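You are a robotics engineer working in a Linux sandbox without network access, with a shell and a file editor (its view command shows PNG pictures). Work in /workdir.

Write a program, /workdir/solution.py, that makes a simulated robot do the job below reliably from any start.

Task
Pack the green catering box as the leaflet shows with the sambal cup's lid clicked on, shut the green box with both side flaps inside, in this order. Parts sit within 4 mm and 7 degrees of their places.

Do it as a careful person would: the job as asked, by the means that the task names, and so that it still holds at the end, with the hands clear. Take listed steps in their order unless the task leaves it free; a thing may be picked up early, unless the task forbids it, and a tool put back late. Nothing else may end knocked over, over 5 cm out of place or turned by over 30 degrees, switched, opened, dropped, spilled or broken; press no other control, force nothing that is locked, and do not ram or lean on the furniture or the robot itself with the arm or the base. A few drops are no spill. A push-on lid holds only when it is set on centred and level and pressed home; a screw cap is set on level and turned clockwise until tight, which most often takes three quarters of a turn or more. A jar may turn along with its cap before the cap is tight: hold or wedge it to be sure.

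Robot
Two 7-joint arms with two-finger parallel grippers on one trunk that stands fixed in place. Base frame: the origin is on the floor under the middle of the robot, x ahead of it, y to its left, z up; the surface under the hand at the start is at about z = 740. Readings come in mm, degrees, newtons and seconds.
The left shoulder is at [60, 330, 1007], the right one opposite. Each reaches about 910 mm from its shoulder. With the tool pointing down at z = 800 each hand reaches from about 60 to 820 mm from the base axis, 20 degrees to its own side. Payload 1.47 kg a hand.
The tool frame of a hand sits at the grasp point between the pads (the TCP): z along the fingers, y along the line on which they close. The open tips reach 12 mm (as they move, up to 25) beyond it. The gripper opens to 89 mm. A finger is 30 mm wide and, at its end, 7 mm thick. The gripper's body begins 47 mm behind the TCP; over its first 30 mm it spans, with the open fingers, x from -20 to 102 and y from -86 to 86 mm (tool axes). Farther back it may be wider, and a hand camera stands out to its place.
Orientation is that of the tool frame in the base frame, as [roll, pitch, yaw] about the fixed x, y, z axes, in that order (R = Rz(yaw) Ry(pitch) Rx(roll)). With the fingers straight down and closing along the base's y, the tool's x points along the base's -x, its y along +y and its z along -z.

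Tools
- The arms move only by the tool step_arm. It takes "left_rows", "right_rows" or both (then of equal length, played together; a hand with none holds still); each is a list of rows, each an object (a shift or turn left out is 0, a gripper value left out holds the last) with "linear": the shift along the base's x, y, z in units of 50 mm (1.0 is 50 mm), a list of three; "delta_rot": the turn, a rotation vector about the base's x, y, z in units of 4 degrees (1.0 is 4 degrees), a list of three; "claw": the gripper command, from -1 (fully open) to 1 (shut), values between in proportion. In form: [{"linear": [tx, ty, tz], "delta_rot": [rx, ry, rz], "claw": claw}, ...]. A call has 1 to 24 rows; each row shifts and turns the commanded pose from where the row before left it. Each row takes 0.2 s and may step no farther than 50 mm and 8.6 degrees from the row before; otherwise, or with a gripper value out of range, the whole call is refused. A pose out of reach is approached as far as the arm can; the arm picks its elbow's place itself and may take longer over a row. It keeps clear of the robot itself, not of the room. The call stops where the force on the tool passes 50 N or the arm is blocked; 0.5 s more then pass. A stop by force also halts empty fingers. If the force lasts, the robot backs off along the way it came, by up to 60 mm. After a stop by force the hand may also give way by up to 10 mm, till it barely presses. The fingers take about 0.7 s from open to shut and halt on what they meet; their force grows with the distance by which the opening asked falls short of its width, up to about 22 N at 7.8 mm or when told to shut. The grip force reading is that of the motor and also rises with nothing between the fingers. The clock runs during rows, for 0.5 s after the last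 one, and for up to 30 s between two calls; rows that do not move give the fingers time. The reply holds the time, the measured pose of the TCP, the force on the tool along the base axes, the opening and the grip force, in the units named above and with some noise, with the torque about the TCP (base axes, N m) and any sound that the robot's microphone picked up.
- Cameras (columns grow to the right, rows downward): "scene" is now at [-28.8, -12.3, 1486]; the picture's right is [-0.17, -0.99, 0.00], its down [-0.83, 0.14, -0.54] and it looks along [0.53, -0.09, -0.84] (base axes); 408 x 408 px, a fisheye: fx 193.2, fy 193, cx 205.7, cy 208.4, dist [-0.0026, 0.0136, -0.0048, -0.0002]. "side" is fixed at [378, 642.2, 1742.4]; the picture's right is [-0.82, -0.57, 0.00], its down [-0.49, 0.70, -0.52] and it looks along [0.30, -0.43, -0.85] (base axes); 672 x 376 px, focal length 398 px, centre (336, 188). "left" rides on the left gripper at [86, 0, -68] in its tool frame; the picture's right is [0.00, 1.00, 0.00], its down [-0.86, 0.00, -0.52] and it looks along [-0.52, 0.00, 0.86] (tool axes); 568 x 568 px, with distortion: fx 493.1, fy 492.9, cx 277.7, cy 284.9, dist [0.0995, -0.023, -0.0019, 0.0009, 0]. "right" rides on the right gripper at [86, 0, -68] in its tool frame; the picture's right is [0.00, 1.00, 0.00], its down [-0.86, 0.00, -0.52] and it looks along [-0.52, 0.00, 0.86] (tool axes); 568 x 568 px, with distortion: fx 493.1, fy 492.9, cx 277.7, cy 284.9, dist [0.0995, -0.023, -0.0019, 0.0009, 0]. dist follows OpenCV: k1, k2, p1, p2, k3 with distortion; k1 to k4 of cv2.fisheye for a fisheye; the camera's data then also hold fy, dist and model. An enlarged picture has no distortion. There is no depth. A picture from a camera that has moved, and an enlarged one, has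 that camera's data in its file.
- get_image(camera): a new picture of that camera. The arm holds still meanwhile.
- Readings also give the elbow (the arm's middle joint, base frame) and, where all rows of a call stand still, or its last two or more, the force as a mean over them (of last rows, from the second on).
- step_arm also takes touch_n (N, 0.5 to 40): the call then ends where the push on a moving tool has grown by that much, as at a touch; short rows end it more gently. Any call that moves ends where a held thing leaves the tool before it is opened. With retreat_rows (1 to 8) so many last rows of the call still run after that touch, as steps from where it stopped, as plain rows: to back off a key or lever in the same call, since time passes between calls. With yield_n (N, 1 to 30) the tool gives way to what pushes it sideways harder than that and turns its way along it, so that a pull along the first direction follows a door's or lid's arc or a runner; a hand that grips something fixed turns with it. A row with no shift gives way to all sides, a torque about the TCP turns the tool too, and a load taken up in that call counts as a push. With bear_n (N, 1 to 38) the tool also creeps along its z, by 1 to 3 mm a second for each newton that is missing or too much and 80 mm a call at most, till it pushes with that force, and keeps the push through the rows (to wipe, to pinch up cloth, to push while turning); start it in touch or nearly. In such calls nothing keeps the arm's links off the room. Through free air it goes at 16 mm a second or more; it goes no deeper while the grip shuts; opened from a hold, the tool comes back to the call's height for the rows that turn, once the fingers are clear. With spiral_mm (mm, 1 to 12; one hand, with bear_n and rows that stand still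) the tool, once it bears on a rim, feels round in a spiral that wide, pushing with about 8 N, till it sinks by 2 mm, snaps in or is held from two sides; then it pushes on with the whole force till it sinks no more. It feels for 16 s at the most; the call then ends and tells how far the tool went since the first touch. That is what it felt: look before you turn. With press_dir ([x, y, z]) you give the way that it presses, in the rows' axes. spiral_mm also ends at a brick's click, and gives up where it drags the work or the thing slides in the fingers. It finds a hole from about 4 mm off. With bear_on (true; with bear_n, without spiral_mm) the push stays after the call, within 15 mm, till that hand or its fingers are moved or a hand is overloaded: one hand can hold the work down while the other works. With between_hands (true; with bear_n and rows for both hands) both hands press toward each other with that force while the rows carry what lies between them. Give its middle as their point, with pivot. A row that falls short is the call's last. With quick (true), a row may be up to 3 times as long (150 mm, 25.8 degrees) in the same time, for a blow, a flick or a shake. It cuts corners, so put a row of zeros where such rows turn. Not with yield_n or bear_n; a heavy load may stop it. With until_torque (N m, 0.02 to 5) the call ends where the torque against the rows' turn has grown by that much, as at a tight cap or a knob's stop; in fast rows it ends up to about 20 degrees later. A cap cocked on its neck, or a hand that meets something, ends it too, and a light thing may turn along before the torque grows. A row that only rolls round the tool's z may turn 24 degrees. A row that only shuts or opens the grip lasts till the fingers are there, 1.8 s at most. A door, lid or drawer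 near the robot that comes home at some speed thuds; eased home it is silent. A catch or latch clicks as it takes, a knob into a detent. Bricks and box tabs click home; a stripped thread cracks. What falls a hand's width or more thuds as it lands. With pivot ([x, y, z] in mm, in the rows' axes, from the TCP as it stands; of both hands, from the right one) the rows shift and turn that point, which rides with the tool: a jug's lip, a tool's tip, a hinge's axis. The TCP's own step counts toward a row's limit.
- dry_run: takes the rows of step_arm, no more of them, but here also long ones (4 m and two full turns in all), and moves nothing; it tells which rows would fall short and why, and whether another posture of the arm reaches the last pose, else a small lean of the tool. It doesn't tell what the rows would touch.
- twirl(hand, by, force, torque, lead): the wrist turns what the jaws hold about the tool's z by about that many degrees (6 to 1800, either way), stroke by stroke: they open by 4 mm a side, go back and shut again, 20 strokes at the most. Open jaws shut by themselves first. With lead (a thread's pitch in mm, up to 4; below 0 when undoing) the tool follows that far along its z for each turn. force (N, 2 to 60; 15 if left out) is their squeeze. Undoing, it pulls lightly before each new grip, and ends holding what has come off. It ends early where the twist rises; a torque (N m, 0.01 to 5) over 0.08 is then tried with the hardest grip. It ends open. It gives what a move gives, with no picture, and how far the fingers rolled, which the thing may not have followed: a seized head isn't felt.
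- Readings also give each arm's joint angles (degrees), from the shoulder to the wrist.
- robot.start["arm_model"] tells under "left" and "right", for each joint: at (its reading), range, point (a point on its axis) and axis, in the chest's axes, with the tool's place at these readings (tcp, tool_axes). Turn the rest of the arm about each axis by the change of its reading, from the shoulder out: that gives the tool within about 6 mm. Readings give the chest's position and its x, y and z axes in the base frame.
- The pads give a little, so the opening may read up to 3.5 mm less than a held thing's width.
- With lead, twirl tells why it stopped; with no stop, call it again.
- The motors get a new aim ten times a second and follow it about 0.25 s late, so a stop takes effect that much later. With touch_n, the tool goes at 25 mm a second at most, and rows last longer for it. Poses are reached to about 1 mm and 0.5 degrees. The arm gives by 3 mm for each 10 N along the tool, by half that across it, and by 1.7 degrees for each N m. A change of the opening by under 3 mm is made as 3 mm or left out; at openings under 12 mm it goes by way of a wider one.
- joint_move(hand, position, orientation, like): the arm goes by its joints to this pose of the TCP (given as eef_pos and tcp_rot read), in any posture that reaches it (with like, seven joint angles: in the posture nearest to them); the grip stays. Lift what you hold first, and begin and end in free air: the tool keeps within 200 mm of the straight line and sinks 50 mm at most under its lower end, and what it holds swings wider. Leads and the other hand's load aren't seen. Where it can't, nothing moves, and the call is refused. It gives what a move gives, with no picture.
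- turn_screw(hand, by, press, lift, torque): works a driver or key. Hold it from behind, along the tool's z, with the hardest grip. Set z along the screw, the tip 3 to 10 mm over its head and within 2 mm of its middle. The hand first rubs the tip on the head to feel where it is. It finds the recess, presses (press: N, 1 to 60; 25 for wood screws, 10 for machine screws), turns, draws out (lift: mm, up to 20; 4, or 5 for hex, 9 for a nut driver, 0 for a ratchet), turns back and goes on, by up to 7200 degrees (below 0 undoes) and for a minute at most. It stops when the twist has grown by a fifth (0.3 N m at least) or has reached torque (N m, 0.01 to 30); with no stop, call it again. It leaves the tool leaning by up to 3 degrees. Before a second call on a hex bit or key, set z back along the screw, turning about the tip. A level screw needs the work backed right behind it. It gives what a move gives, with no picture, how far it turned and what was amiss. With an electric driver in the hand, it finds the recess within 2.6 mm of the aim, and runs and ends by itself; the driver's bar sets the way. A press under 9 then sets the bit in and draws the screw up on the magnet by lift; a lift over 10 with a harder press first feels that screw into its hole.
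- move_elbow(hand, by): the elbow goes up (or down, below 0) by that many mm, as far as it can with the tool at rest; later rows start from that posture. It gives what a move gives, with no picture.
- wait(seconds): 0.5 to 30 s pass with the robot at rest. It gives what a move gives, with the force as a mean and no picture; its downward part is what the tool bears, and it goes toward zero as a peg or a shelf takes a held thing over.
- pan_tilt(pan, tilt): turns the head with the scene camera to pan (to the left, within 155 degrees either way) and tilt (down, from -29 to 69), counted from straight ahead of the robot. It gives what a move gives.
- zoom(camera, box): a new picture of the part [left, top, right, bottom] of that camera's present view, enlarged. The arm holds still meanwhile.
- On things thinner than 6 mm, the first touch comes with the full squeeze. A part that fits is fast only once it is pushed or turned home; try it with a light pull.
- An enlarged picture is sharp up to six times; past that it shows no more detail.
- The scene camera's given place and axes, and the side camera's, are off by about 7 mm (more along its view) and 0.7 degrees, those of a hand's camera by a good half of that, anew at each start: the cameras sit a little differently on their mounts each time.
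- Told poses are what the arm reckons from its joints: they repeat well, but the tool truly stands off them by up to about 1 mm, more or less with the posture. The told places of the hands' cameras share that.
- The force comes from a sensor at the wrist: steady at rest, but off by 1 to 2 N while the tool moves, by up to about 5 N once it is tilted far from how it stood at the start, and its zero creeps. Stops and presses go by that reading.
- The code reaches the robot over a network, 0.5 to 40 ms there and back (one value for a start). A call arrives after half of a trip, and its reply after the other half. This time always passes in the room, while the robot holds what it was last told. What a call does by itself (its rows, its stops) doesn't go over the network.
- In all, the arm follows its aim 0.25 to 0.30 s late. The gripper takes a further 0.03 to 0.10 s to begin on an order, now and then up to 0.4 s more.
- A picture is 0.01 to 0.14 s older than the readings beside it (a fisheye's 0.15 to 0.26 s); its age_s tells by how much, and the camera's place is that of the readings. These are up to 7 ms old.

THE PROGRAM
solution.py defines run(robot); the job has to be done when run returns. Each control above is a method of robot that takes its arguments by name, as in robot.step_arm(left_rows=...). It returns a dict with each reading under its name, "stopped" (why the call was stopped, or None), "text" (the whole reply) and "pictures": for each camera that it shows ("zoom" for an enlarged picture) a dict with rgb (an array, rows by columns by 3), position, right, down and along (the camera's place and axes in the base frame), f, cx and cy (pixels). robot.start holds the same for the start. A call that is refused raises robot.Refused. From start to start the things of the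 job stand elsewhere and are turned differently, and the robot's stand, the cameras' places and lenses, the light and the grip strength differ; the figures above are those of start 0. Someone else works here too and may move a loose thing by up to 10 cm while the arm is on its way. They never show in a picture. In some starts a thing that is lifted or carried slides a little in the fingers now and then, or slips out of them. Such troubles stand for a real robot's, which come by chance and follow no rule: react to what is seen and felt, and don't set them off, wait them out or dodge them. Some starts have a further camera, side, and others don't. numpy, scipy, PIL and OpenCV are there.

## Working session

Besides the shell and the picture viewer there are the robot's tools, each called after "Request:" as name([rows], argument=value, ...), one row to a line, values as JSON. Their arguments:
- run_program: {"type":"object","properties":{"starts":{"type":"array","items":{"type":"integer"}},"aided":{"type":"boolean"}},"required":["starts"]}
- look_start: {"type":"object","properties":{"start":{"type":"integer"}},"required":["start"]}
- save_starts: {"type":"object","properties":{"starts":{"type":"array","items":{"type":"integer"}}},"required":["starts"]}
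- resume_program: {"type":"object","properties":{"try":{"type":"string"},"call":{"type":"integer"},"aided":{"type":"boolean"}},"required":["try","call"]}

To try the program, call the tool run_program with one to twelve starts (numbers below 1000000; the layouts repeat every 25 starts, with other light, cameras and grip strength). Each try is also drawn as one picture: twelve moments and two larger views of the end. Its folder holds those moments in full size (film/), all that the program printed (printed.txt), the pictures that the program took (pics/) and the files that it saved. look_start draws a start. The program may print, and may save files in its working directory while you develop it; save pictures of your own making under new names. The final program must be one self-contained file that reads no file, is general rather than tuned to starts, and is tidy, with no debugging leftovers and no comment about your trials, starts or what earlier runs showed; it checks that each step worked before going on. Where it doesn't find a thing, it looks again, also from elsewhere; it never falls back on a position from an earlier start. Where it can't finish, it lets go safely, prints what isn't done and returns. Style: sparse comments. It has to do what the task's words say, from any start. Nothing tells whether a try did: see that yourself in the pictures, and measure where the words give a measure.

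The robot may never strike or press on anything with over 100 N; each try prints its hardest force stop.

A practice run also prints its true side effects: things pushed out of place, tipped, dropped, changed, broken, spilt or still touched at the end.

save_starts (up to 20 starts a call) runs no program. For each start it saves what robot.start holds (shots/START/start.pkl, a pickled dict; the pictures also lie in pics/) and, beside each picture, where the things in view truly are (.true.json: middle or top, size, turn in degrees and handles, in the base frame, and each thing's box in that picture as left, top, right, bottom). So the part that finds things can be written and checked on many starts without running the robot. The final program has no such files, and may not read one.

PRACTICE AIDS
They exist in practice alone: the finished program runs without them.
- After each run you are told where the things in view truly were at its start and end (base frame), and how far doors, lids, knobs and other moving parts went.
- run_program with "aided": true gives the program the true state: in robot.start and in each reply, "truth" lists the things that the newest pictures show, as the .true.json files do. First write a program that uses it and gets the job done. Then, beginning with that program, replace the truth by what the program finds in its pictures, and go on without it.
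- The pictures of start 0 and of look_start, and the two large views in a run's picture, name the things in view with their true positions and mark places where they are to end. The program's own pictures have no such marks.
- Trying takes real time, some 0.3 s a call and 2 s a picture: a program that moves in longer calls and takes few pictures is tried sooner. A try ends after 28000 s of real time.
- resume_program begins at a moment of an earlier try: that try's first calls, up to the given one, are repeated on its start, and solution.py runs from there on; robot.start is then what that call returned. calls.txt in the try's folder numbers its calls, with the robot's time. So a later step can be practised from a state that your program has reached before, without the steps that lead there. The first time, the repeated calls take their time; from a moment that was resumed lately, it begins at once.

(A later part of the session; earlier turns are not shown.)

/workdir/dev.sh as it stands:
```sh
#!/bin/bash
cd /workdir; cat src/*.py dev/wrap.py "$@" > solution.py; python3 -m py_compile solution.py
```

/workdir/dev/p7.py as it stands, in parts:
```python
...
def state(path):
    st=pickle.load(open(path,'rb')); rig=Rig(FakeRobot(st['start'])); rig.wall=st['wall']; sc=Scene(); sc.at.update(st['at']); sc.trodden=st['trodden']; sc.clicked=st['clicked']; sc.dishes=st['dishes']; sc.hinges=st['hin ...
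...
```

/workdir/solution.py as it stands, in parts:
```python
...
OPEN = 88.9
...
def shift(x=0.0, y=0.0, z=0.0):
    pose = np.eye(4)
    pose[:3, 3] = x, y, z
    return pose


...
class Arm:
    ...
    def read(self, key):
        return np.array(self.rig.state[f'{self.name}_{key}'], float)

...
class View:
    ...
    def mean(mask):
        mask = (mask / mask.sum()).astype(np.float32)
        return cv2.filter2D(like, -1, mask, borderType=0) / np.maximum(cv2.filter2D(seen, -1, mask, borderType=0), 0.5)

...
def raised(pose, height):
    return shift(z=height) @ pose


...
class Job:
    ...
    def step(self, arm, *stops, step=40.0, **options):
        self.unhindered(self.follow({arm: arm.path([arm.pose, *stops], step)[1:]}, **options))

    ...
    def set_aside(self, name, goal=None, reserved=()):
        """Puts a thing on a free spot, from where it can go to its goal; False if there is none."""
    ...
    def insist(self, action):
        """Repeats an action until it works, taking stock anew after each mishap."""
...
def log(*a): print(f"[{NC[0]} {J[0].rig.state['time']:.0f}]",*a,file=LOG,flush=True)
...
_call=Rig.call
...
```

Request:
run_program(starts=[163,131,122,111,152,153,160,60,64,109])

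```text
start 163: the program ran to its end; ended at 197 s after 175 calls; force stops 0; side effects: none; picture: runs/072_start163/film.png
truly, at the start (base frame, mm): green catering box middle [449.0, 11.0, 769.0], turned -10.0 degrees; divided liner middle [460.0, 241.0, 753.0], turned -102.0 degrees; paper rice parcel middle [690.0, 282.0, 764.0], turned -103.0 degrees; baby cucumber middle [608.0, -199.0, 756.0], turned 18.0 degrees; fried drumstick middle [666.0, 175.0, 760.0], turned -95.0 degrees; sambal cup middle [463.0, -155.0, 755.0], turned -16.0 degrees; fried tofu middle [638.0, -257.0, 758.0], turned -67.0 degrees; fried tempeh middle [667.0, -313.0, 760.0], turned -58.0 degrees; sambal cup lid middle [833.0, -93.0, 745.0], turned 7.0 degrees; box lid middle [463.0, 96.0, 865.0], turned to -8.1 degrees (shut 97.0, open 0.0); lid side flap middle [342.0, 115.0, 856.0], turned to -0.0 degrees (shut 101.0, open 0.0); lid side flap middle [584.0, 74.0, 856.0], turned to -0.0 degrees (shut 101.0, open 0.0); shallow steel dish middle [676.0, 219.0, 746.0], turned -103.0 degrees; shallow steel dish middle [638.0, -257.0, 746.0], turned -62.0 degrees
truly, at the end (base frame, mm): green catering box middle [449.0, 11.0, 769.0], turned -10.0 degrees; divided liner middle [460.0, 241.0, 753.0], turned -102.0 degrees; paper rice parcel middle [690.0, 282.0, 764.0], turned -103.0 degrees; baby cucumber middle [608.0, -199.0, 756.0], turned 18.0 degrees; fried drumstick middle [666.0, 175.0, 760.0], turned -95.0 degrees; sambal cup middle [463.0, -155.0, 755.0], turned -16.0 degrees; fried tofu middle [638.0, -257.0, 758.0], turned -66.0 degrees; fried tempeh middle [667.0, -313.0, 760.0], turned -58.0 degrees; sambal cup lid middle [833.0, -93.0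, 745.0], turned 7.0 degrees; shallow steel dish middle [638.0, -257.0, 746.0], turned -62.0 degrees; sweet soy bottle middle [921.0, -400.0, 829.0], turned -90.0 degrees; lid side flap middle [584.0, 74.0, 856.0], turned to -0.0 degrees (shut 101.0, open 0.0); box lid middle [463.0, 96.0, 865.0], turned to -8.1 degrees (shut 97.0, open 0.0); lid side flap middle [342.0, 115.0, 856.0], turned to -0.0 degrees (shut 101.0, open 0.0)
truly, parts that move: box lid turns from 97 (shut) to 0 (open) degrees: -8.1 at the start, -8.1 to -8.1 on the way, -8.1 at the end; lid side flap turns from 101 (shut) to 0 (open) degrees: -0 at the start, -0 to -0 on the way, -0 at the end; lid side flap turns from 101 (shut) to 0 (open) degrees: -0 at the start, -0 to -0 on the way, -0 at the end
t=197 cpu=22

start 131: the program ran to its end; ended at 197 s after 173 calls; force stops 0; side effects: none; picture: runs/072_start131/film.png
truly, at the start (base frame, mm): green catering box middle [519.0, -57.0, 769.0], turned 148.0 degrees; divided liner middle [445.0, 223.0, 753.0], turned 88.0 degrees; paper rice parcel middle [723.0, 285.0, 764.0], turned -113.0 degrees; baby cucumber middle [673.0, -334.0, 756.0], turned -16.0 degrees; fried drumstick middle [681.0, 184.0, 760.0], turned -105.0 degrees; sambal cup middle [523.0, -250.0, 755.0], turned -126.0 degrees; fried tofu middle [666.0, -398.0, 758.0], turned -101.0 degrees; fried tempeh middle [660.0, -461.0, 760.0], turned -92.0 degrees; sambal cup lid middle [710.0, -141.0, 745.0], turned 2.0 degrees; lid side flap middle [578.0, -194.0, 856.0], turned to -0.0 degrees (shut 101.0, open 0.0); box lid middle [473.0, -130.0, 865.0], turned to -8.1 degrees (shut 97.0, open 0.0); lid side flap middle [370.0, -63.0,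 856.0], turned to -0.0 degrees (shut 101.0, open 0.0); shallow steel dish middle [666.0, -398.0, 746.0], turned -96.0 degrees; shallow steel dish middle [698.0, 225.0, 746.0], turned -113.0 degrees
truly, at the end (base frame, mm): green catering box middle [519.0, -57.0, 769.0], turned 148.0 degrees; divided liner middle [445.0, 223.0, 753.0], turned 88.0 degrees; paper rice parcel middle [723.0, 285.0, 764.0], turned -113.0 degrees; baby cucumber middle [673.0, -334.0, 756.0], turned -16.0 degrees; fried drumstick middle [681.0, 184.0, 760.0], turned -105.0 degrees; sambal cup middle [523.0, -250.0, 755.0], turned -126.0 degrees; fried tofu middle [666.0, -398.0, 758.0], turned -100.0 degrees; fried tempeh middle [660.0, -461.0, 760.0], turned -92.0 degrees; sambal cup lid middle [710.0, -141.0, 745.0], turned 2.0 degrees; shallow steel dish middle [666.0, -398.0, 746.0], turned -96.0 degrees; lid side flap middle [578.0, -194.0, 856.0], turned to -0.0 degrees (shut 101.0, open 0.0); sweet soy bottle middle [921.0, -500.0, 829.0], turned -90.0 degrees; box lid middle [473.0, -130.0, 865.0], turned to -8.1 degrees (shut 97.0, open 0.0); lid side flap middle [370.0, -63.0, 856.0], turned to -0.0 degrees (shut 101.0, open 0.0)
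truly, parts that move: lid side flap turns from 101 (shut) to 0 (open) degrees: -0 at the start, -0 to -0 on the way, -0 at the end; box lid turns from 97 (shut) to 0 (open) degrees: -8.1 at the start, -8.1 to -8.1 on the way, -8.1 at the end; lid side flap turns from 101 (shut) to 0 (open) degrees: -0 at the start, -0 to -0 on the way, -0 at the end; lid side flap turns from 101 (shut) to 0 (open) degrees: -0 at the start, -0 to -0 on the way, -0 at the end
t=197 cpu=20

start 122: the program ran to its end; ended at 199 s after 175 calls; force stops 0; side effects: none; picture: runs/072_start122/film.png
truly, at the start (base frame, mm): green catering box middle [551.0, -87.0, 769.0], turned 23.0 degrees; divided liner middle [512.0, 119.0, 753.0], turned -20.0 degrees; paper rice parcel middle [722.0, 272.0, 764.0], turned -85.0 degrees; baby cucumber middle [742.0, -296.0, 756.0], turned 14.0 degrees; fried drumstick middle [732.0, 163.0, 760.0], turned -77.0 degrees; sambal cup middle [434.0, -311.0, 755.0], turned -46.0 degrees; fried tofu middle [769.0, -355.0, 758.0], turned -71.0 degrees; fried tempeh middle [795.0, -412.0, 760.0], turned -62.0 degrees; sambal cup lid middle [599.0, -251.0, 745.0], turned -68.0 degrees; box lid middle [518.0, -7.0, 865.0], turned to -8.1 degrees (shut 97.0, open 0.0); lid side flap middle [405.0, -57.0, 856.0], turned to -0.0 degrees (shut 101.0, open 0.0); lid side flap middle [632.0, 38.0, 856.0], turned to -0.0 degrees (shut 101.0, open 0.0); shallow steel dish middle [728.0, 207.0, 746.0], turned -85.0 degrees
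truly, at the end (base frame, mm): green catering box middle [551.0, -87.0, 769.0], turned 23.0 degrees; divided liner middle [512.0, 119.0, 753.0], turned -20.0 degrees; paper rice parcel middle [722.0, 272.0, 764.0], turned -85.0 degrees; baby cucumber middle [742.0, -296.0, 756.0], turned 14.0 degrees; fried drumstick middle [732.0, 163.0, 760.0], turned -77.0 degrees; sambal cup middle [434.0, -311.0, 755.0], turned -46.0 degrees; fried tofu middle [769.0, -355.0, 758.0], turned -69.0 degrees; fried tempeh middle [795.0, -412.0, 760.0], turned -62.0 degrees; sambal cup lid middle [599.0, -251.0, 745.0], turned -68.0 degrees; shallow steel dish middle [769.0, -355.0, 746.0], turned -66.0 degrees; sweet soy bottle middle [921.0, -500.0, 829.0], turned -90.0 degrees; lid side flap middle [632.0, 38.0, 856.0], turned to -0.0 degrees (shut 101.0, open 0.0); box lid middle [518.0, -7.0, 865.0], turned to -8.1 degrees (shut 97.0, open 0.0)
truly, parts that move: box lid turns from 97 (shut) to 0 (open) degrees: -8.1 at the start, -8.1 to -8.1 on the way, -8.1 at the end; lid side flap turns from 101 (shut) to 0 (open) degrees: -0 at the start, -0 to -0 on the way, -0 at the end; lid side flap turns from 101 (shut) to 0 (open) degrees: -0 at the start, -0 to -0 on the way, -0 at the end; lid side flap turns from 101 (shut) to 0 (open) degrees: -0 at the start, -0 to -0 on the way, -0 at the end
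t=199 cpu=16

start 111: the program ran to its end; ended at 202 s after 173 calls; force stops 0; side effects: none; picture: runs/072_start111/film.png
truly, at the start (base frame, mm): green catering box middle [560.0, 6.0, 769.0], turned -16.0 degrees; divided liner middle [484.0, 232.0, 753.0], turned -105.0 degrees; paper rice parcel middle [735.0, 320.0, 764.0], turned -81.0 degrees; baby cucumber middle [769.0, -221.0, 756.0], turned -5.0 degrees; fried drumstick middle [752.0, 212.0, 760.0], turned -73.0 degrees; sambal cup middle [452.0, -209.0, 755.0], turned 15.0 degrees; fried tofu middle [775.0, -285.0, 758.0], turned -90.0 degrees; fried tempeh middle [780.0, -348.0, 760.0], turned -81.0 degrees; sambal cup lid middle [774.0, -18.0, 745.0], turned -177.0 degrees; lid side flap middle [465.0, 122.0, 856.0], turned to -0.0 degrees (shut 101.0, open 0.0); box lid middle [584.0, 89.0, 865.0], turned to -8.1 degrees (shut 97.0, open 0.0); lid side flap middle [701.0, 53.0, 856.0], turned to -0.0 degrees (shut 101.0, open 0.0)
truly, at the end (base frame, mm): green catering box middle [560.0, 6.0, 769.0], turned -16.0 degrees; divided liner middle [484.0, 232.0, 753.0], turned -105.0 degrees; paper rice parcel middle [735.0, 320.0, 764.0], turned -81.0 degrees; baby cucumber middle [769.0, -221.0, 756.0], turned -5.0 degrees; fried drumstick middle [752.0, 212.0, 760.0], turned -73.0 degrees; sambal cup middle [452.0, -209.0, 755.0], turned 15.0 degrees; fried tofu middle [779.0, -285.0, 758.0], turned -89.0 degrees; fried tempeh middle [780.0, -348.0, 760.0], turned -81.0 degrees; sambal cup lid middle [774.0, -18.0, 745.0], turned -177.0 degrees; shallow steel dish middle [775.0, -285.0, 746.0], turned -85.0 degrees; sweet soy bottle middle [971.0, -400.0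, 829.0], turned -90.0 degrees; lid side flap middle [701.0, 53.0, 856.0], turned to -0.0 degrees (shut 101.0, open 0.0); lid side flap middle [465.0, 122.0, 856.0], turned to -0.0 degrees (shut 101.0, open 0.0); box lid middle [584.0, 89.0, 865.0], turned to -8.1 degrees (shut 97.0, open 0.0)
truly, parts that move: lid side flap turns from 101 (shut) to 0 (open) degrees: -0 at the start, -0 to -0 on the way, -0 at the end; box lid turns from 97 (shut) to 0 (open) degrees: -8.1 at the start, -8.1 to -8.1 on the way, -8.1 at the end; lid side flap turns from 101 (shut) to 0 (open) degrees: -0 at the start, -0 to -0 on the way, -0 at the end; lid side flap turns from 101 (shut) to 0 (open) degrees: -0 at the start, -0 to -0 on the way, -0 at the end
t=202 cpu=17

start 152: the program ran to its end; ended at 207 s after 175 calls; force stops 0; side effects: none; picture: runs/072_start152/film.png
truly, at the start (base frame, mm): green catering box middle [413.0, 93.0, 769.0], turned 41.0 degrees; divided liner middle [543.0, 384.0, 753.0], turned -62.0 degrees; paper rice parcel middle [736.0, 353.0, 764.0], turned -91.0 degrees; baby cucumber middle [648.0, -220.0, 756.0], turned -17.0 degrees; fried drumstick middle [735.0, 243.0, 760.0], turned -83.0 degrees; sambal cup middle [537.0, -82.0, 755.0], turned 150.0 degrees; fried tofu middle [640.0, -285.0, 758.0], turned -102.0 degrees; fried tempeh middle [633.0, -347.0, 760.0], turned -93.0 degrees; sambal cup lid middle [636.0, 93.0, 745.0], turned -65.0 degrees; lid side flap middle [451.0, 237.0, 856.0], turned to -0.0 degrees (shut 101.0, open 0.0); box lid middle [357.0, 159.0, 865.0], turned to -8.1 degrees (shut 97.0, open 0.0); lid side flap middle [265.0, 77.0, 856.0], turned to -0.0 degrees (shut 101.0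, open 0.0); shallow steel dish middle [640.0, -285.0, 746.0], turned -97.0 degrees
truly, at the end (base frame, mm): green catering box middle [413.0, 93.0, 769.0], turned 41.0 degrees; divided liner middle [543.0, 384.0, 753.0], turned -62.0 degrees; paper rice parcel middle [736.0, 353.0, 764.0], turned -91.0 degrees; baby cucumber middle [648.0, -220.0, 756.0], turned -17.0 degrees; fried drumstick middle [735.0, 243.0, 760.0], turned -83.0 degrees; sambal cup middle [537.0, -82.0, 755.0], turned 150.0 degrees; fried tofu middle [641.0, -283.0, 758.0], turned -101.0 degrees; fried tempeh middle [633.0, -347.0, 760.0], turned -93.0 degrees; sambal cup lid middle [636.0, 93.0, 745.0], turned -65.0 degrees; shallow steel dish middle [640.0, -285.0, 746.0], turned -97.0 degrees; sweet soy bottle middle [921.0, -400.0, 829.0], turned -90.0 degrees; lid side flap middle [451.0, 237.0, 856.0], turned to -0.0 degrees (shut 101.0, open 0.0); box lid middle [357.0, 159.0, 865.0], turned to -8.1 degrees (shut 97.0, open 0.0); lid side flap middle [265.0, 77.0, 856.0], turned to -0.0 degrees (shut 101.0, open 0.0)
truly, parts that move: lid side flap turns from 101 (shut) to 0 (open) degrees: -0 at the start, -0 to -0 on the way, -0 at the end; box lid turns from 97 (shut) to 0 (open) degrees: -8.1 at the start, -8.1 to -8.1 on the way, -8.1 at the end; lid side flap turns from 101 (shut) to 0 (open) degrees: -0 at the start, -0 to -0 on the way, -0 at the end; lid side flap turns from 101 (shut) to 0 (open) degrees: -0 at the start, -0 to -0 on the way, -0 at the end
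t=207 cpu=21

start 153: the program ran to its end; ended at 203 s after 172 calls; force stops 0; side effects: none; picture: runs/072_start153/film.png
truly, at the start (base frame, mm): green catering box middle [506.0, 7.0, 769.0], turned 111.0 degrees; divided liner middle [439.0, 311.0, 753.0], turned 115.0 degrees; paper rice parcel middle [726.0, 358.0, 764.0], turned -106.0 degrees; baby cucumber middle [679.0, -245.0, 756.0], turned 12.0 degrees; fried drumstick middle [696.0, 252.0, 760.0], turned -98.0 degrees; sambal cup middle [438.0, -222.0, 755.0], turned -96.0 degrees; fried tofu middle [703.0, -306.0, 758.0], turned -73.0 degrees; fried tempeh middle [727.0, -364.0, 760.0], turned -64.0 degrees; sambal cup lid middle [505.0, -175.0, 745.0], turned -8.0 degrees; lid side flap middle [472.0, -137.0, 856.0], turned to -0.0 degrees (shut 101.0, open 0.0); lid side flap middle [384.0, 92.0, 856.0], turned to -0.0 degrees (shut 101.0, open 0.0); box lid middle [426.0, -24.0, 865.0], turned to -8.1 degrees (shut 97.0, open 0.0); shallow steel dish middle [708.0, 296.0, 746.0], turned -106.0 degrees; shallow steel dish middle [703.0, -306.0, 746.0], turned -68.0 degrees
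truly, at the end (base frame, mm): green catering box middle [506.0, 7.0, 769.0], turned 111.0 degrees; divided liner middle [439.0, 311.0, 753.0], turned 115.0 degrees; paper rice parcel middle [726.0, 358.0, 764.0], turned -106.0 degrees; baby cucumber middle [679.0, -245.0, 756.0], turned 12.0 degrees; fried drumstick middle [696.0, 252.0, 760.0], turned -98.0 degrees; sambal cup middle [438.0, -222.0, 755.0], turned -96.0 degrees; fried tofu middle [704.0, -304.0, 758.0], turned -73.0 degrees; fried tempeh middle [727.0, -364.0, 760.0], turned -64.0 degrees; sambal cup lid middle [505.0, -175.0, 745.0], turned -8.0 degrees; shallow steel dish middle [703.0, -306.0, 746.0], turned -68.0 degrees; sweet soy bottle middle [921.0, -400.0, 829.0], turned -90.0 degrees; lid side flap middle [472.0, -137.0, 856.0], turned to -0.0 degrees (shut 101.0, open 0.0); lid side flap middle [384.0, 92.0, 856.0], turned to -0.0 degrees (shut 101.0, open 0.0); box lid middle [426.0, -24.0, 865.0], turned to -8.1 degrees (shut 97.0, open 0.0)
truly, parts that move: lid side flap turns from 101 (shut) to 0 (open) degrees: -0 at the start, -0 to -0 on the way, -0 at the end; lid side flap turns from 101 (shut) to 0 (open) degrees: -0 at the start, -0 to -0 on the way, -0 at the end; box lid turns from 97 (shut) to 0 (open) degrees: -8.1 at the start, -8.1 to -8.1 on the way, -8.1 at the end
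t=203 cpu=22

start 160: the program ran to its end; ended at 204 s after 172 calls; force stops 0; side effects: none; picture: runs/072_start160/film.png
truly, at the start (base frame, mm): green catering box middle [661.0, -78.0, 769.0], turned 95.0 degrees; divided liner middle [422.0, -104.0, 753.0], turned 33.0 degrees; paper rice parcel middle [618.0, 313.0, 764.0], turned -62.0 degrees; baby cucumber middle [694.0, -317.0, 756.0], turned 9.0 degrees; fried drumstick middle [669.0, 216.0, 760.0], turned -54.0 degrees; sambal cup middle [500.0, -404.0, 755.0], turned -94.0 degrees; fried tofu middle [715.0, -379.0, 758.0], turned -76.0 degrees; fried tempeh middle [735.0, -438.0, 760.0], turned -67.0 degrees; sambal cup lid middle [522.0, -243.0, 745.0], turned -11.0 degrees; lid side flap middle [588.0, -207.0, 856.0], turned to -0.0 degrees (shut 101.0, open 0.0); box lid middle [575.0, -85.0, 865.0], turned to -8.1 degrees (shut 97.0, open 0.0); lid side flap middle [567.0, 37.0, 856.0], turned to -0.0 degrees (shut 101.0, open 0.0)
truly, at the end (base frame, mm): green catering box middle [661.0, -78.0, 769.0], turned 95.0 degrees; divided liner middle [422.0, -104.0, 753.0], turned 33.0 degrees; paper rice parcel middle [618.0, 313.0, 764.0], turned -62.0 degrees; baby cucumber middle [694.0, -317.0, 756.0], turned 9.0 degrees; fried drumstick middle [669.0, 216.0, 760.0], turned -54.0 degrees; sambal cup middle [500.0, -404.0, 755.0], turned -94.0 degrees; fried tofu middle [715.0, -377.0, 758.0], turned -76.0 degrees; fried tempeh middle [735.0, -438.0, 760.0], turned -67.0 degrees; sambal cup lid middle [522.0, -243.0, 745.0], turned -11.0 degrees; shallow steel dish middle [715.0, -379.0, 746.0], turned -71.0 degrees; lid side flap middle [588.0, -207.0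, 856.0], turned to -0.0 degrees (shut 101.0, open 0.0); sweet soy bottle middle [921.0, -500.0, 829.0], turned -90.0 degrees; box lid middle [575.0, -85.0, 865.0], turned to -8.1 degrees (shut 97.0, open 0.0); lid side flap middle [567.0, 37.0, 856.0], turned to -0.0 degrees (shut 101.0, open 0.0)
truly, parts that move: lid side flap turns from 101 (shut) to 0 (open) degrees: -0 at the start, -0 to -0 on the way, -0 at the end; box lid turns from 97 (shut) to 0 (open) degrees: -8.1 at the start, -8.1 to -8.1 on the way, -8.1 at the end; lid side flap turns from 101 (shut) to 0 (open) degrees: -0 at the start, -0 to -0 on the way, -0 at the end
t=204 cpu=21

start 60: the program ran to its end; ended at 199 s after 175 calls; force stops 0; side effects: none; picture: runs/072_start60/film.png
truly, at the start (base frame, mm): green catering box middle [661.0, -78.0, 769.0], turned 95.0 degrees; divided liner middle [422.0, -104.0, 753.0], turned 33.0 degrees; paper rice parcel middle [618.0, 313.0, 764.0], turned -62.0 degrees; baby cucumber middle [694.0, -317.0, 756.0], turned 9.0 degrees; fried drumstick middle [669.0, 216.0, 760.0], turned -54.0 degrees; sambal cup middle [500.0, -404.0, 755.0], turned -94.0 degrees; fried tofu middle [715.0, -379.0, 758.0], turned -76.0 degrees; fried tempeh middle [735.0, -438.0, 760.0], turned -67.0 degrees; sambal cup lid middle [522.0, -243.0, 745.0], turned -11.0 degrees; lid side flap middle [567.0, 37.0, 856.0], turned to -0.0 degrees (shut 101.0, open 0.0); box lid middle [575.0, -85.0, 865.0], turned to -8.1 degrees (shut 97.0, open 0.0); shallow steel dish middle [648.0, 256.0, 746.0], turned -62.0 degrees; lid side flap middle [588.0, -207.0, 856.0], turned to -0.0 degrees (shut 101.0, open 0.0)
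truly, at the end (base frame, mm): green catering box middle [661.0, -78.0, 769.0], turned 95.0 degrees; divided liner middle [422.0, -104.0, 753.0], turned 33.0 degrees; paper rice parcel middle [618.0, 313.0, 764.0], turned -62.0 degrees; baby cucumber middle [694.0, -317.0, 756.0], turned 9.0 degrees; fried drumstick middle [669.0, 216.0, 760.0], turned -54.0 degrees; sambal cup middle [500.0, -404.0, 755.0], turned -94.0 degrees; fried tofu middle [714.0, -377.0, 758.0], turned -75.0 degrees; fried tempeh middle [735.0, -438.0, 760.0], turned -67.0 degrees; sambal cup lid middle [522.0, -243.0, 745.0], turned -11.0 degrees; shallow steel dish middle [715.0, -379.0, 746.0], turned -71.0 degrees; lid side flap middle [588.0, -207.0, 856.0], turned to -0.0 degrees (shut 101.0, open 0.0); sweet soy bottle middle [921.0, -500.0, 829.0], turned -90.0 degrees; box lid middle [575.0, -85.0, 865.0], turned to -8.1 degrees (shut 97.0, open 0.0); lid side flap middle [567.0, 37.0, 856.0], turned to -0.0 degrees (shut 101.0, open 0.0)
truly, parts that move: lid side flap turns from 101 (shut) to 0 (open) degrees: -0 at the start, -0 to -0 on the way, -0 at the end; box lid turns from 97 (shut) to 0 (open) degrees: -8.1 at the start, -8.1 to -8.1 on the way, -8.1 at the end; lid side flap turns from 101 (shut) to 0 (open) degrees: -0 at the start, -0 to -0 on the way, -0 at the end; lid side flap turns from 101 (shut) to 0 (open) degrees: -0 at the start, -0 to -0 on the way, -0 at the end
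t=199 cpu=21

start 64: the program ran to its end; ended at 206 s after 175 calls; force stops 0; side effects: none; picture: runs/072_start64/film.png
truly, at the start (base frame, mm): green catering box middle [585.0, -90.0, 769.0], turned 122.0 degrees; divided liner middle [439.0, 261.0, 753.0], turned -87.0 degrees; paper rice parcel middle [707.0, 258.0, 764.0], turned -92.0 degrees; baby cucumber middle [870.0, -221.0, 756.0], turned -42.0 degrees; fried drumstick middle [703.0, 148.0, 760.0], turned -84.0 degrees; sambal cup middle [606.0, -360.0, 755.0], turned 69.0 degrees; fried tofu middle [835.0, -276.0, 758.0], turned -127.0 degrees; fried tempeh middle [802.0, -330.0, 760.0], turned -118.0 degrees; sambal cup lid middle [431.0, -312.0, 745.0], turned 150.0 degrees; lid side flap middle [449.0, -30.0, 856.0], turned to -0.0 degrees (shut 101.0, open 0.0); box lid middle [512.0, -136.0, 865.0], turned to -8.1 degrees (shut 97.0, open 0.0); lid side flap middle [578.0, -239.0, 856.0], turned to -0.0 degrees (shut 101.0, open 0.0); shallow steel dish middle [705.0, 193.0, 746.0], turned -92.0 degrees
truly, at the end (base frame, mm): green catering box middle [585.0, -90.0, 769.0], turned 122.0 degrees; divided liner middle [439.0, 261.0, 753.0], turned -87.0 degrees; paper rice parcel middle [707.0, 258.0, 764.0], turned -92.0 degrees; baby cucumber middle [870.0, -221.0, 756.0], turned -42.0 degrees; fried drumstick middle [703.0, 148.0, 760.0], turned -84.0 degrees; sambal cup middle [606.0, -360.0, 755.0], turned 69.0 degrees; fried tofu middle [837.0, -277.0, 758.0], turned -126.0 degrees; fried tempeh middle [802.0, -330.0, 760.0], turned -118.0 degrees; sambal cup lid middle [431.0, -312.0, 745.0], turned 150.0 degrees; shallow steel dish middle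 [835.0, -276.0, 746.0], turned -122.0 degrees; lid side flap middle [578.0, -239.0, 856.0], turned to -0.0 degrees (shut 101.0, open 0.0); box lid middle [512.0, -136.0, 865.0], turned to -8.1 degrees (shut 97.0, open 0.0)
truly, parts that move: lid side flap turns from 101 (shut) to 0 (open) degrees: -0 at the start, -0 to -0 on the way, -0 at the end; box lid turns from 97 (shut) to 0 (open) degrees: -8.1 at the start, -8.1 to -8.1 on the way, -8.1 at the end; lid side flap turns from 101 (shut) to 0 (open) degrees: -0 at the start, -0 to -0 on the way, -0 at the end; lid side flap turns from 101 (shut) to 0 (open) degrees: -0 at the start, -0 to -0 on the way, -0 at the end
t=206 cpu=20

start 109: the program ran to its end; ended at 200 s after 173 calls; force stops 0; side effects: none; picture: runs/072_start109/film.png
truly, at the start (base frame, mm): green catering box middle [513.0, -25.0, 769.0], turned 26.0 degrees; divided liner middle [457.0, 224.0, 753.0], turned -152.0 degrees; paper rice parcel middle [727.0, 370.0, 764.0], turned -88.0 degrees; baby cucumber middle [654.0, -207.0, 756.0], turned -13.0 degrees; fried drumstick middle [731.0, 260.0, 760.0], turned -80.0 degrees; sambal cup middle [769.0, -41.0, 755.0], turned 76.0 degrees; fried tofu middle [651.0, -272.0, 758.0], turned -98.0 degrees; fried tempeh middle [648.0, -335.0, 760.0], turned -89.0 degrees; sambal cup lid middle [471.0, -265.0, 745.0], turned 83.0 degrees; box lid middle [475.0, 53.0, 865.0], turned to -8.1 degrees (shut 97.0, open 0.0); lid side flap middle [587.0, 104.0, 856.0], turned to -0.0 degrees (shut 101.0, open 0.0); lid side flap middle [366.0, -2.0, 856.0], turned to -0.0 degrees (shut 101.0, open 0.0); shallow steel dish middle [651.0, -272.0, 746.0], turned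 -93.0 degrees; shallow steel dish middle [729.0, 305.0, 746.0], turned -88.0 degrees
truly, at the end (base frame, mm): green catering box middle [513.0, -25.0, 769.0], turned 26.0 degrees; divided liner middle [457.0, 224.0, 753.0], turned -152.0 degrees; paper rice parcel middle [727.0, 370.0, 764.0], turned -88.0 degrees; baby cucumber middle [654.0, -207.0, 756.0], turned -13.0 degrees; fried drumstick middle [731.0, 260.0, 760.0], turned -80.0 degrees; sambal cup middle [769.0, -41.0, 755.0], turned 76.0 degrees; fried tofu middle [652.0, -271.0, 758.0], turned -97.0 degrees; fried tempeh middle [648.0, -335.0, 760.0], turned -89.0 degrees; sambal cup lid middle [471.0, -265.0, 745.0], turned 83.0 degrees; shallow steel dish middle [651.0, -272.0, 746.0], turned -93.0 degrees; box lid middle [475.0, 53.0, 865.0], turned to -8.1 degrees (shut 97.0, open 0.0); sweet soy bottle middle [971.0, -450.0, 829.0], turned -90.0 degrees; lid side flap middle [587.0, 104.0, 856.0], turned to -0.0 degrees (shut 101.0, open 0.0); lid side flap middle [366.0, -2.0, 856.0], turned to -0.0 degrees (shut 101.0, open 0.0)
truly, parts that move: box lid turns from 97 (shut) to 0 (open) degrees: -8.1 at the start, -8.1 to -8.1 on the way, -8.1 at the end; lid side flap turns from 101 (shut) to 0 (open) degrees: -0 at the start, -0 to -0 on the way, -0 at the end; lid side flap turns from 101 (shut) to 0 (open) degrees: -0 at the start, -0 to -0 on the way, -0 at the end; lid side flap turns from 101 (shut) to 0 (open) degrees: -0 at the start, -0 to -0 on the way, -0 at the end
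t=200 cpu=21
```

```bash
cd /workdir && cp solution_070.py solution.py; python3 - <<'E'
import glob,re,collections
st=collections.defaultdict(lambda:[0,0,[],[]])
for f in sorted(glob.glob('runs/072_*/log.txt')):
    L=[l.split('CYC ')[1].strip() for l in open(f) if 'CYC ' in l]
    print(f[9:-8], ' '.join(l.split()[0]+('!' if '!' in l else '')+':'+l.split()[-1].split('(')[0] for l in L))
    for l in L:
        p=l.split(); s=st[p[0]]; s[0]+=1; s[1]+='!' in l
        s[2].append((float(p[-3].split('/')[1].split('(')[0])+float(p[-2][1:]))/2); s[3].append(float(p[-1].split('/')[1].split('(')[0]))
        if '!' in l: print('    ',l)
import numpy as np
for v,s in st.items(): print(v,s[0],s[1],'rung1 f',np.mean(s[2]).round(2),np.mean(np.array(s[2])>0.25).round(2),'final',np.mean(s[3]).round(2))
E
```

```text
start109 V4:23.6/1.3 V2:23.6/1.8 V1!:24.0/0.0 V4:23.6/0.8 V2:23.1/1.1 V1:23.6/0.7 V4!:23.6/0.0 V2:25.7/0.0 V1:25.7/0.0 V4:25.7/0.0 V2:25.7/0.1 V1:25.7/0.1 V4:25.7/0.0 V2:25.7/0.0 V1:23.1/0.6 V0:23.1/0.8 V0:25.2/0.0 V0:25.2/0.0 V0:25.2/0.1 V0:25.2/0.1 V0:25.2/0.0 V0:25.2/0.0
     V1 25.7/0.9(0.9) 33.7/0.0(1.0) 25.7/0.0(0.9) ~0.5 24.0/0.0(1.3)!
     V4 27.5/0.1(1.0) 24.8/0.6(0.7) 28.7/0.1(1.3) 26.0/0.0(1.4) ~0.0 23.6/0.0(1.2)!
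start111 V1:23.8/1.2 V4:23.8/1.9 V2:23.0/1.9 V1:23.8/1.5 V4:23.8/1.2 V2:23.8/1.6 V1:23.0/0.8 V4!:24.6/0.8 V2:23.8/1.3 V1:23.0/1.6 V4:23.0/1.3 V2:23.0/2.0 V1:23.8/0.8 V4:23.8/1.6 V2:25.7/0.1 V0!:24.2/0.2 V0:23.0/0.7 V0:25.4/0.1 V0:25.4/0.0 V0:25.4/0.0 V0:25.4/0.1 V0:25.4/0.0
     V4 28.1/0.6(1.0) 25.7/0.6(1.3) 28.5/0.1(1.4) 25.7/0.1(0.8) ~0.2 24.6/0.8(1.2)!
     V0 25.7/0.0(1.0) ~0.2 24.2/0.2(1.3)!
start122 V4:23.7/1.7 V2:23.7/0.9 V1:23.7/1.4 V4!:23.9/0.9 V2:23.7/1.5 V1!:26.5/0.1 V4:25.2/0.0 V2:25.2/0.0 V1:25.2/0.0 V4:25.2/0.1 V2:25.2/0.0 V1:25.2/0.0 V4:25.2/0.1 V2:25.2/0.0 V1:25.2/0.0 V0:25.2/0.0 V0:25.2/0.0 V0:25.6/0.1 V0:25.6/0.0 V0:25.6/0.1 V0:25.6/0.0 V0:25.6/0.1
     V4 28.4/0.0(1.1) 25.6/0.3(0.8) 28.4/0.0(1.3) 25.6/0.1(0.7) ~0.3 23.9/0.9(1.4)!
     V1 25.6/0.0(1.0) 33.6/0.1(1.0) 25.6/0.0(0.9) ~0.1 26.5/0.1(1.3)!
start131 V4:23.8/1.4 V2!:24.1/0.2 V1:23.8/0.9 V4:25.2/0.0 V2:25.2/0.0 V1:25.6/0.1 V4:25.6/0.1 V2:25.6/0.1 V1:25.6/0.1 V4:23.0/0.9 V2:23.8/0.5 V1:25.2/0.1 V4:25.2/0.2 V2:25.6/0.0 V1:25.6/0.0 V0:25.6/0.1 V0:25.6/0.1 V0:25.6/0.0 V0:25.6/0.0 V0:25.6/0.1 V0:25.6/0.0 V0:25.6/0.0
     V2 24.8/0.9(1.1) 33.5/0.0(1.0) 25.6/0.1(0.9) ~0.0 24.1/0.2(1.4)!
start152 V1:23.7/1.7 V4:23.7/1.9 V2:24.0/1.6 V1:23.7/1.7 V4:23.7/1.6 V2:23.7/1.2 V1!:24.0/0.3 V4:23.7/0.8 V2:23.1/1.3 V1:25.2/0.0 V4:25.2/0.0 V2:25.2/0.0 V1:25.5/0.0 V4:23.1/1.2 V2:23.7/1.4 V0:23.1/1.7 V0:23.7/1.0 V0:23.1/0.8 V0:23.7/0.5 V0:23.1/0.9 V0:23.7/1.0 V0:23.1/1.1
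     V1 25.5/0.1(1.0) 33.6/0.1(1.0) 26.1/0.1(0.9) ~0.0 24.0/0.3(1.2)!
start153 V4:24.0/1.4 V2:23.6/1.2 V1:23.6/1.3 V4:23.6/1.4 V2:23.6/1.7 V1:23.6/1.9 V4:23.6/2.2 V2:23.2/1.8 V1!:24.0/0.0 V4:25.2/0.1 V2:25.2/0.1 V1:25.2/0.0 V4:25.2/0.0 V2:25.6/0.1 V1:25.6/0.0 V0:25.6/0.1 V0:25.6/0.1 V0:25.6/0.0 V0:25.6/0.0 V0:25.6/0.0 V0:25.6/0.0 V0!:24.4/0.0
     V1 25.6/0.2(1.0) 33.5/0.1(1.0) 25.6/0.4(1.0) ~0.4 24.0/0.0(1.3)!
     V0 25.6/0.0(1.0) ~0.6 24.4/0.0(1.2)!
start160 V4:23.7/1.5 V2!:24.4/0.4 V1:25.2/0.1 V4:25.6/0.0 V2:25.6/0.2 V1:25.6/0.1 V4!:23.7/0.1 V2:23.1/1.1 V1:23.7/0.5 V4:25.2/0.1 V2:25.2/0.0 V1:25.2/0.0 V4:25.2/0.0 V2:25.2/0.0 V1:25.6/0.0 V0:25.6/0.0 V0:25.6/0.1 V0:25.6/0.0 V0:25.6/0.1 V0:25.6/0.1 V0:25.6/0.1 V0:25.6/0.0
     V2 24.8/1.1(1.0) 33.5/0.0(0.9) 25.6/0.1(1.0) ~0.0 24.4/0.4(1.2)!
     V4 28.3/0.1(0.9) 24.8/0.8(1.4) 28.9/0.0(0.7) 25.6/0.0(1.4) ~0.0 23.7/0.1(1.3)!
start163 V2!:23.9/0.1 V1:23.6/0.6 V4:25.2/0.1 V2:25.6/0.1 V1:25.6/0.1 V4:25.6/0.0 V2:25.6/0.1 V1:25.6/0.1 V4:25.6/0.0 V2:25.6/0.1 V1:25.6/0.1 V4:25.6/0.0 V2:25.6/0.1 V1:25.6/0.1 V4:22.9/0.5 V0:23.6/1.2 V0:25.2/0.1 V0:25.2/0.1 V0:25.2/0.0 V0:25.2/0.1 V0:25.2/0.1 V0:25.2/0.0
     V2 25.6/1.0(1.0) 33.7/0.0(0.9) 25.6/0.1(0.9) ~0.2 23.9/0.1(1.4)!
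start60 V1:23.5/1.0 V4:23.5/1.9 V2:23.5/1.8 V1!:24.0/0.0 V4:23.5/0.8 V2:23.2/1.2 V1:25.1/0.1 V4:25.1/0.1 V2:25.1/0.1 V1:25.1/0.1 V4:25.7/0.2 V2:25.7/0.0 V1:25.7/0.3 V4:23.5/1.2 V2:25.1/0.0 V0:25.1/0.0 V0:25.1/0.1 V0:25.1/0.1 V0:25.1/0.1 V0:25.1/0.1 V0:25.1/0.0 V0:25.1/0.1
     V1 25.7/1.1(1.0) 33.5/0.1(0.9) 25.7/0.2(1.0) ~0.1 24.0/0.0(1.2)!
start64 V4!:23.9/0.1 V2:23.2/0.1 V1:23.2/0.1 V4:25.2/0.1 V2:25.2/0.0 V1:25.2/0.1 V4:25.2/0.0 V2:25.2/0.1 V1:25.2/0.1 V4:25.2/0.0 V2:25.2/0.0 V1:25.2/0.0 V4:25.2/0.0 V2:25.2/0.2 V1:25.2/0.1 V0:25.2/0.1 V0:25.2/0.1 V0:25.2/0.0 V0:25.2/0.3 V0:25.2/0.0 V0:25.2/0.0 V0:25.2/0.0
     V4 28.0/0.0(1.0) 25.2/1.0(1.3) 28.4/0.1(1.3) 25.6/1.0(1.4) ~0.4 23.9/0.1(1.3)!
V4 50 5 rung1 f 0.09 0.04 final 0.63
V2 50 3 rung1 f 0.06 0.0 final 0.58
V1 50 5 rung1 f 0.1 0.08 final 0.41
V0 70 2 rung1 f 0.1 0.1 final 0.18
```

```bash
cd /workdir; for s in 131 152 109; do echo == $s; grep CYC runs/072_start$s/log.txt | cut -d' ' -f4-; done
```

```text
== 131
V4 27.7/0.2(1.0) 25.2/1.0(0.7) 28.8/0.1(0.7) 25.9/0.0(1.3) ~0.1 23.8/1.4(1.3)
V2 24.8/0.9(1.1) 33.5/0.0(1.0) 25.6/0.1(0.9) ~0.0 24.1/0.2(1.4)!
V1 25.9/0.1(0.9) 33.8/0.0(1.0) 25.9/0.0(0.9) ~0.1 23.8/0.9(0.7)
V4 28.4/0.1(0.9) 25.2/0.0(1.3) 28.4/0.0(0.7) 25.2/0.1(1.3) ~0.2 25.2/0.0(0.7)
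V2 25.2/0.1(0.9) 34.6/0.2(1.0) 25.2/0.0(0.9) ~0.1 25.2/0.0(0.7)
V1 25.6/0.1(0.9) 34.6/0.1(1.0) 25.6/0.0(0.9) ~0.1 25.6/0.1(0.7)
V4 28.4/0.1(0.9) 25.6/0.4(1.3) 28.4/0.0(0.7) 25.6/0.1(1.3) ~0.1 25.6/0.1(0.7)
V2 25.6/0.0(0.9) 33.5/0.0(0.9) 25.6/0.0(1.0) ~0.0 25.6/0.1(0.7)
V1 25.6/0.1(1.3) 33.5/0.1(0.9) 25.6/0.0(1.0) ~0.0 25.6/0.1(0.7)
V4 28.4/0.0(0.9) 24.8/0.3(1.3) 28.4/0.1(0.9) 25.6/0.0(1.3) ~0.2 23.0/0.9(0.7)
V2 25.2/0.1(0.9) 33.8/0.0(0.9) 25.9/0.1(1.0) ~0.1 23.8/0.5(1.2)
V1 25.2/0.1(1.1) 34.6/0.1(1.0) 25.2/0.1(0.9) ~0.1 25.2/0.1(0.7)
V4 28.4/0.1(1.1) 25.2/0.0(1.3) 28.4/0.1(1.3) 25.2/0.0(0.7) ~0.1 25.2/0.2(0.7)
V2 25.6/0.1(1.1) 33.5/0.0(1.0) 25.6/0.0(0.9) ~0.2 25.6/0.0(0.7)
V1 25.6/0.1(0.9) 33.5/0.0(1.0) 25.6/0.0(0.9) ~0.0 25.6/0.0(0.7)
V0 25.6/0.0(0.9) ~0.0 25.6/0.1(0.8)
V0 25.6/0.0(1.0) ~0.1 25.6/0.1(0.7)
V0 25.6/0.0(0.9) ~0.0 25.6/0.0(0.7)
V0 25.6/0.1(0.9) ~0.0 25.6/0.0(0.8)
V0 25.6/0.1(1.0) ~0.0 25.6/0.1(0.7)
V0 25.6/0.0(0.9) ~0.0 25.6/0.0(0.7)
V0 25.6/0.1(0.9) ~0.1 25.6/0.0(0.8)
== 152
V1 26.1/0.3(1.0) 33.9/0.0(1.0) 26.1/0.2(0.9) ~0.1 23.7/1.7(0.9)
V4 27.6/0.1(1.0) 25.2/0.7(1.3) 29.1/0.1(1.3) 26.1/0.1(1.3) ~0.1 23.7/1.9(1.3)
V2 25.2/0.9(1.0) 33.9/0.1(0.9) 26.1/0.0(1.0) ~0.0 24.0/1.6(0.8)
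V1 26.1/0.3(1.0) 33.9/0.0(0.9) 26.1/0.2(1.0) ~0.1 23.7/1.7(0.8)
V4 27.6/0.2(1.0) 25.2/0.4(0.7) 29.1/0.1(0.8) 26.1/0.1(1.3) ~0.1 23.7/1.6(1.3)
V2 25.2/0.6(1.0) 33.9/0.0(1.0) 26.1/0.1(0.9) ~0.1 23.7/1.2(1.3)
V1 25.5/0.1(1.0) 33.6/0.1(1.0) 26.1/0.1(0.9) ~0.0 24.0/0.3(1.2)!
V4 27.9/0.1(1.0) 25.2/0.1(1.3) 29.1/0.0(1.3) 26.1/0.0(0.7) ~0.1 23.7/0.8(0.7)
V2 24.9/0.4(1.0) 33.6/0.1(1.0) 25.5/0.0(0.9) ~0.0 23.1/1.3(0.7)
V1 26.4/0.0(1.0) 34.5/0.0(1.0) 25.2/0.0(0.9) ~0.0 25.2/0.0(0.7)
V4 28.5/0.1(1.0) 25.2/0.3(1.3) 28.5/0.0(1.3) 25.2/0.1(1.3) ~0.0 25.2/0.0(0.8)
V2 25.2/0.5(0.9) 34.5/0.2(1.0) 25.2/0.0(1.0) ~0.0 25.2/0.0(0.8)
V1 25.5/0.5(1.0) 34.5/0.1(0.9) 25.5/0.1(1.0) ~0.1 25.5/0.0(0.8)
V4 28.5/0.2(0.9) 24.9/0.1(1.3) 28.8/0.0(1.0) 25.5/0.0(1.3) ~0.0 23.1/1.2(1.3)
V2 25.2/0.1(1.0) 33.9/0.0(1.0) 26.1/0.1(0.9) ~0.0 23.7/1.4(0.7)
V0 25.5/0.6(1.0) ~0.1 23.1/1.7(0.8)
V0 26.4/0.1(1.0) ~0.2 23.7/1.0(1.3)
V0 25.5/0.5(1.0) ~0.4 23.1/0.8(1.3)
V0 26.4/0.1(1.0) ~0.1 23.7/0.5(1.3)
V0 25.5/0.7(1.0) ~0.2 23.1/0.9(1.3)
V0 26.4/0.4(1.0) ~0.7 23.7/1.0(0.8)
V0 25.5/0.2(1.0) ~0.0 23.1/1.1(1.3)
== 109
V4 28.4/0.0(1.0) 26.0/1.0(0.7) 28.7/0.1(1.4) 26.0/0.2(0.7) ~0.7 23.6/1.3(1.0)
V2 25.7/0.8(1.4) 33.7/0.0(0.9) 25.7/0.1(1.0) ~0.2 23.6/1.8(0.9)
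V1 25.7/0.9(0.9) 33.7/0.0(1.0) 25.7/0.0(0.9) ~0.5 24.0/0.0(1.3)!
V4 28.1/0.0(0.9) 25.2/0.3(1.3) 29.2/0.1(0.8) 26.0/0.1(1.3) ~0.2 23.6/0.8(1.3)
V2 24.8/0.8(1.0) 33.7/0.1(1.0) 25.7/0.1(0.9) ~0.1 23.1/1.1(1.3)
V1 26.0/0.0(1.0) 34.0/0.0(0.9) 26.0/0.1(1.0) ~0.1 23.6/0.7(1.3)
V4 27.5/0.1(1.0) 24.8/0.6(0.7) 28.7/0.1(1.3) 26.0/0.0(1.4) ~0.0 23.6/0.0(1.2)!
V2 24.5/0.0(1.0) 33.7/0.1(0.9) 25.7/0.0(1.0) ~0.1 25.7/0.0(0.7)
V1 25.7/0.1(1.0) 33.7/0.0(1.0) 25.7/0.1(0.9) ~0.1 25.7/0.0(0.8)
V4 27.5/0.1(0.9) 24.5/0.1(1.4) 28.4/0.1(0.9) 25.7/0.1(1.3) ~0.1 25.7/0.0(0.8)
V2 24.5/0.1(1.0) 33.7/0.2(0.9) 25.7/0.0(1.4) ~0.1 25.7/0.1(0.7)
V1 25.7/0.0(1.0) 33.7/0.0(1.0) 25.7/0.2(0.9) ~0.2 25.7/0.1(0.8)
V4 27.5/0.0(0.9) 24.5/0.4(1.3) 28.4/0.1(1.0) 25.7/0.0(1.3) ~0.0 25.7/0.0(0.8)
V2 24.5/0.0(0.9) 33.7/0.0(1.0) 25.7/0.0(0.9) ~0.2 25.7/0.0(0.7)
V1 25.7/0.0(1.0) 33.7/0.1(0.9) 25.7/0.0(1.0) ~0.1 23.1/0.6(1.3)
V0 26.0/0.0(1.2) ~0.1 23.1/0.8(1.3)
V0 25.2/0.0(1.2) ~0.1 25.2/0.0(0.7)
V0 25.2/0.0(1.0) ~0.0 25.2/0.0(0.8)
V0 25.2/0.0(0.9) ~0.1 25.2/0.1(0.8)
V0 25.2/0.1(1.2) ~0.2 25.2/0.1(0.7)
V0 25.2/0.0(1.0) ~0.0 25.2/0.0(0.8)
V0 25.2/0.0(0.9) ~0.0 25.2/0.0(0.8)
```

```bash
cd /workdir && cat > dev/x14.py <<'E'
# ---- dev only: ways of closing on the tofu
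WALL[0]=600
def claw(w): return float(np.clip(1-2*w/OPEN,-1,1))
def go(job,arm,w):
    rows=[{'claw':claw(w)}] if not isinstance(w,tuple) else [{'claw':claw(x),'linear':[0,0,0.004*(-1)**i]} for i,x in enumerate(w)]
    t=job.rig.state['time']; r=_call(job.rig,'step_arm',**{f'{arm.name}_rows':rows})
    return f"{arm.width:.1f}/{arm.read('finger_force'):.1f}({r['time']-t:.1f})"+('!' if r['stopped'] else '')
def rest(job,arm):
    r=_call(job.rig,'wait',seconds=0.5); return f"~{arm.width:.1f}/{arm.read('finger_force'):.1f}"+('!' if r['stopped'] else '')
PLANS={'A':(23.3,0),'B':(26.3,0,23.3,0),'C':(34,25.8,23.8,0),'E':(25.8,0,(23.5,23.5),0),'F':(25.8,0,(23.3,24.5),0),'V0':(25.8,0,23.6,0)}
def close_on(job,arm,name,grip):
    home=arm.pose; x=TR['tofu']['centre'][0]; events=0
    names={638:'FABEC',666:'AFBEC',769:'BFAEC',775:'EFABC',640:'CFABE',703:'FAEBC',715:'ABFEC',835:'FEABC',651:'AEFBC'}.get(round(x),'FABEC')
    for i,v in enumerate([n for n in names for _ in range(10)]+['V0']*8):
        if i%2==0 and i: job.step(arm,home@shift(0,1.0*(-1)**(i//2),0))
        out=[rest(job,arm) if w==0 else go(job,arm,w) for w in PLANS[v]]
        log('CYC',v,*out); go(job,arm,44)
        events+=any('!' in o for o in out)
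        if events==3: break
    job.step(arm,raised(home,90))
    raise KeyError
def _run(robot):
    job=Job(robot); job.insist(job.survey)
    Job.close_on=close_on
    try: job.insist(lambda: job.set_aside('tofu'))
    except (KeyError,Trouble) as e: log('END',repr(e))
    TR.clear()
E
./dev.sh dev/x14.py
```

```text
(no output)
```

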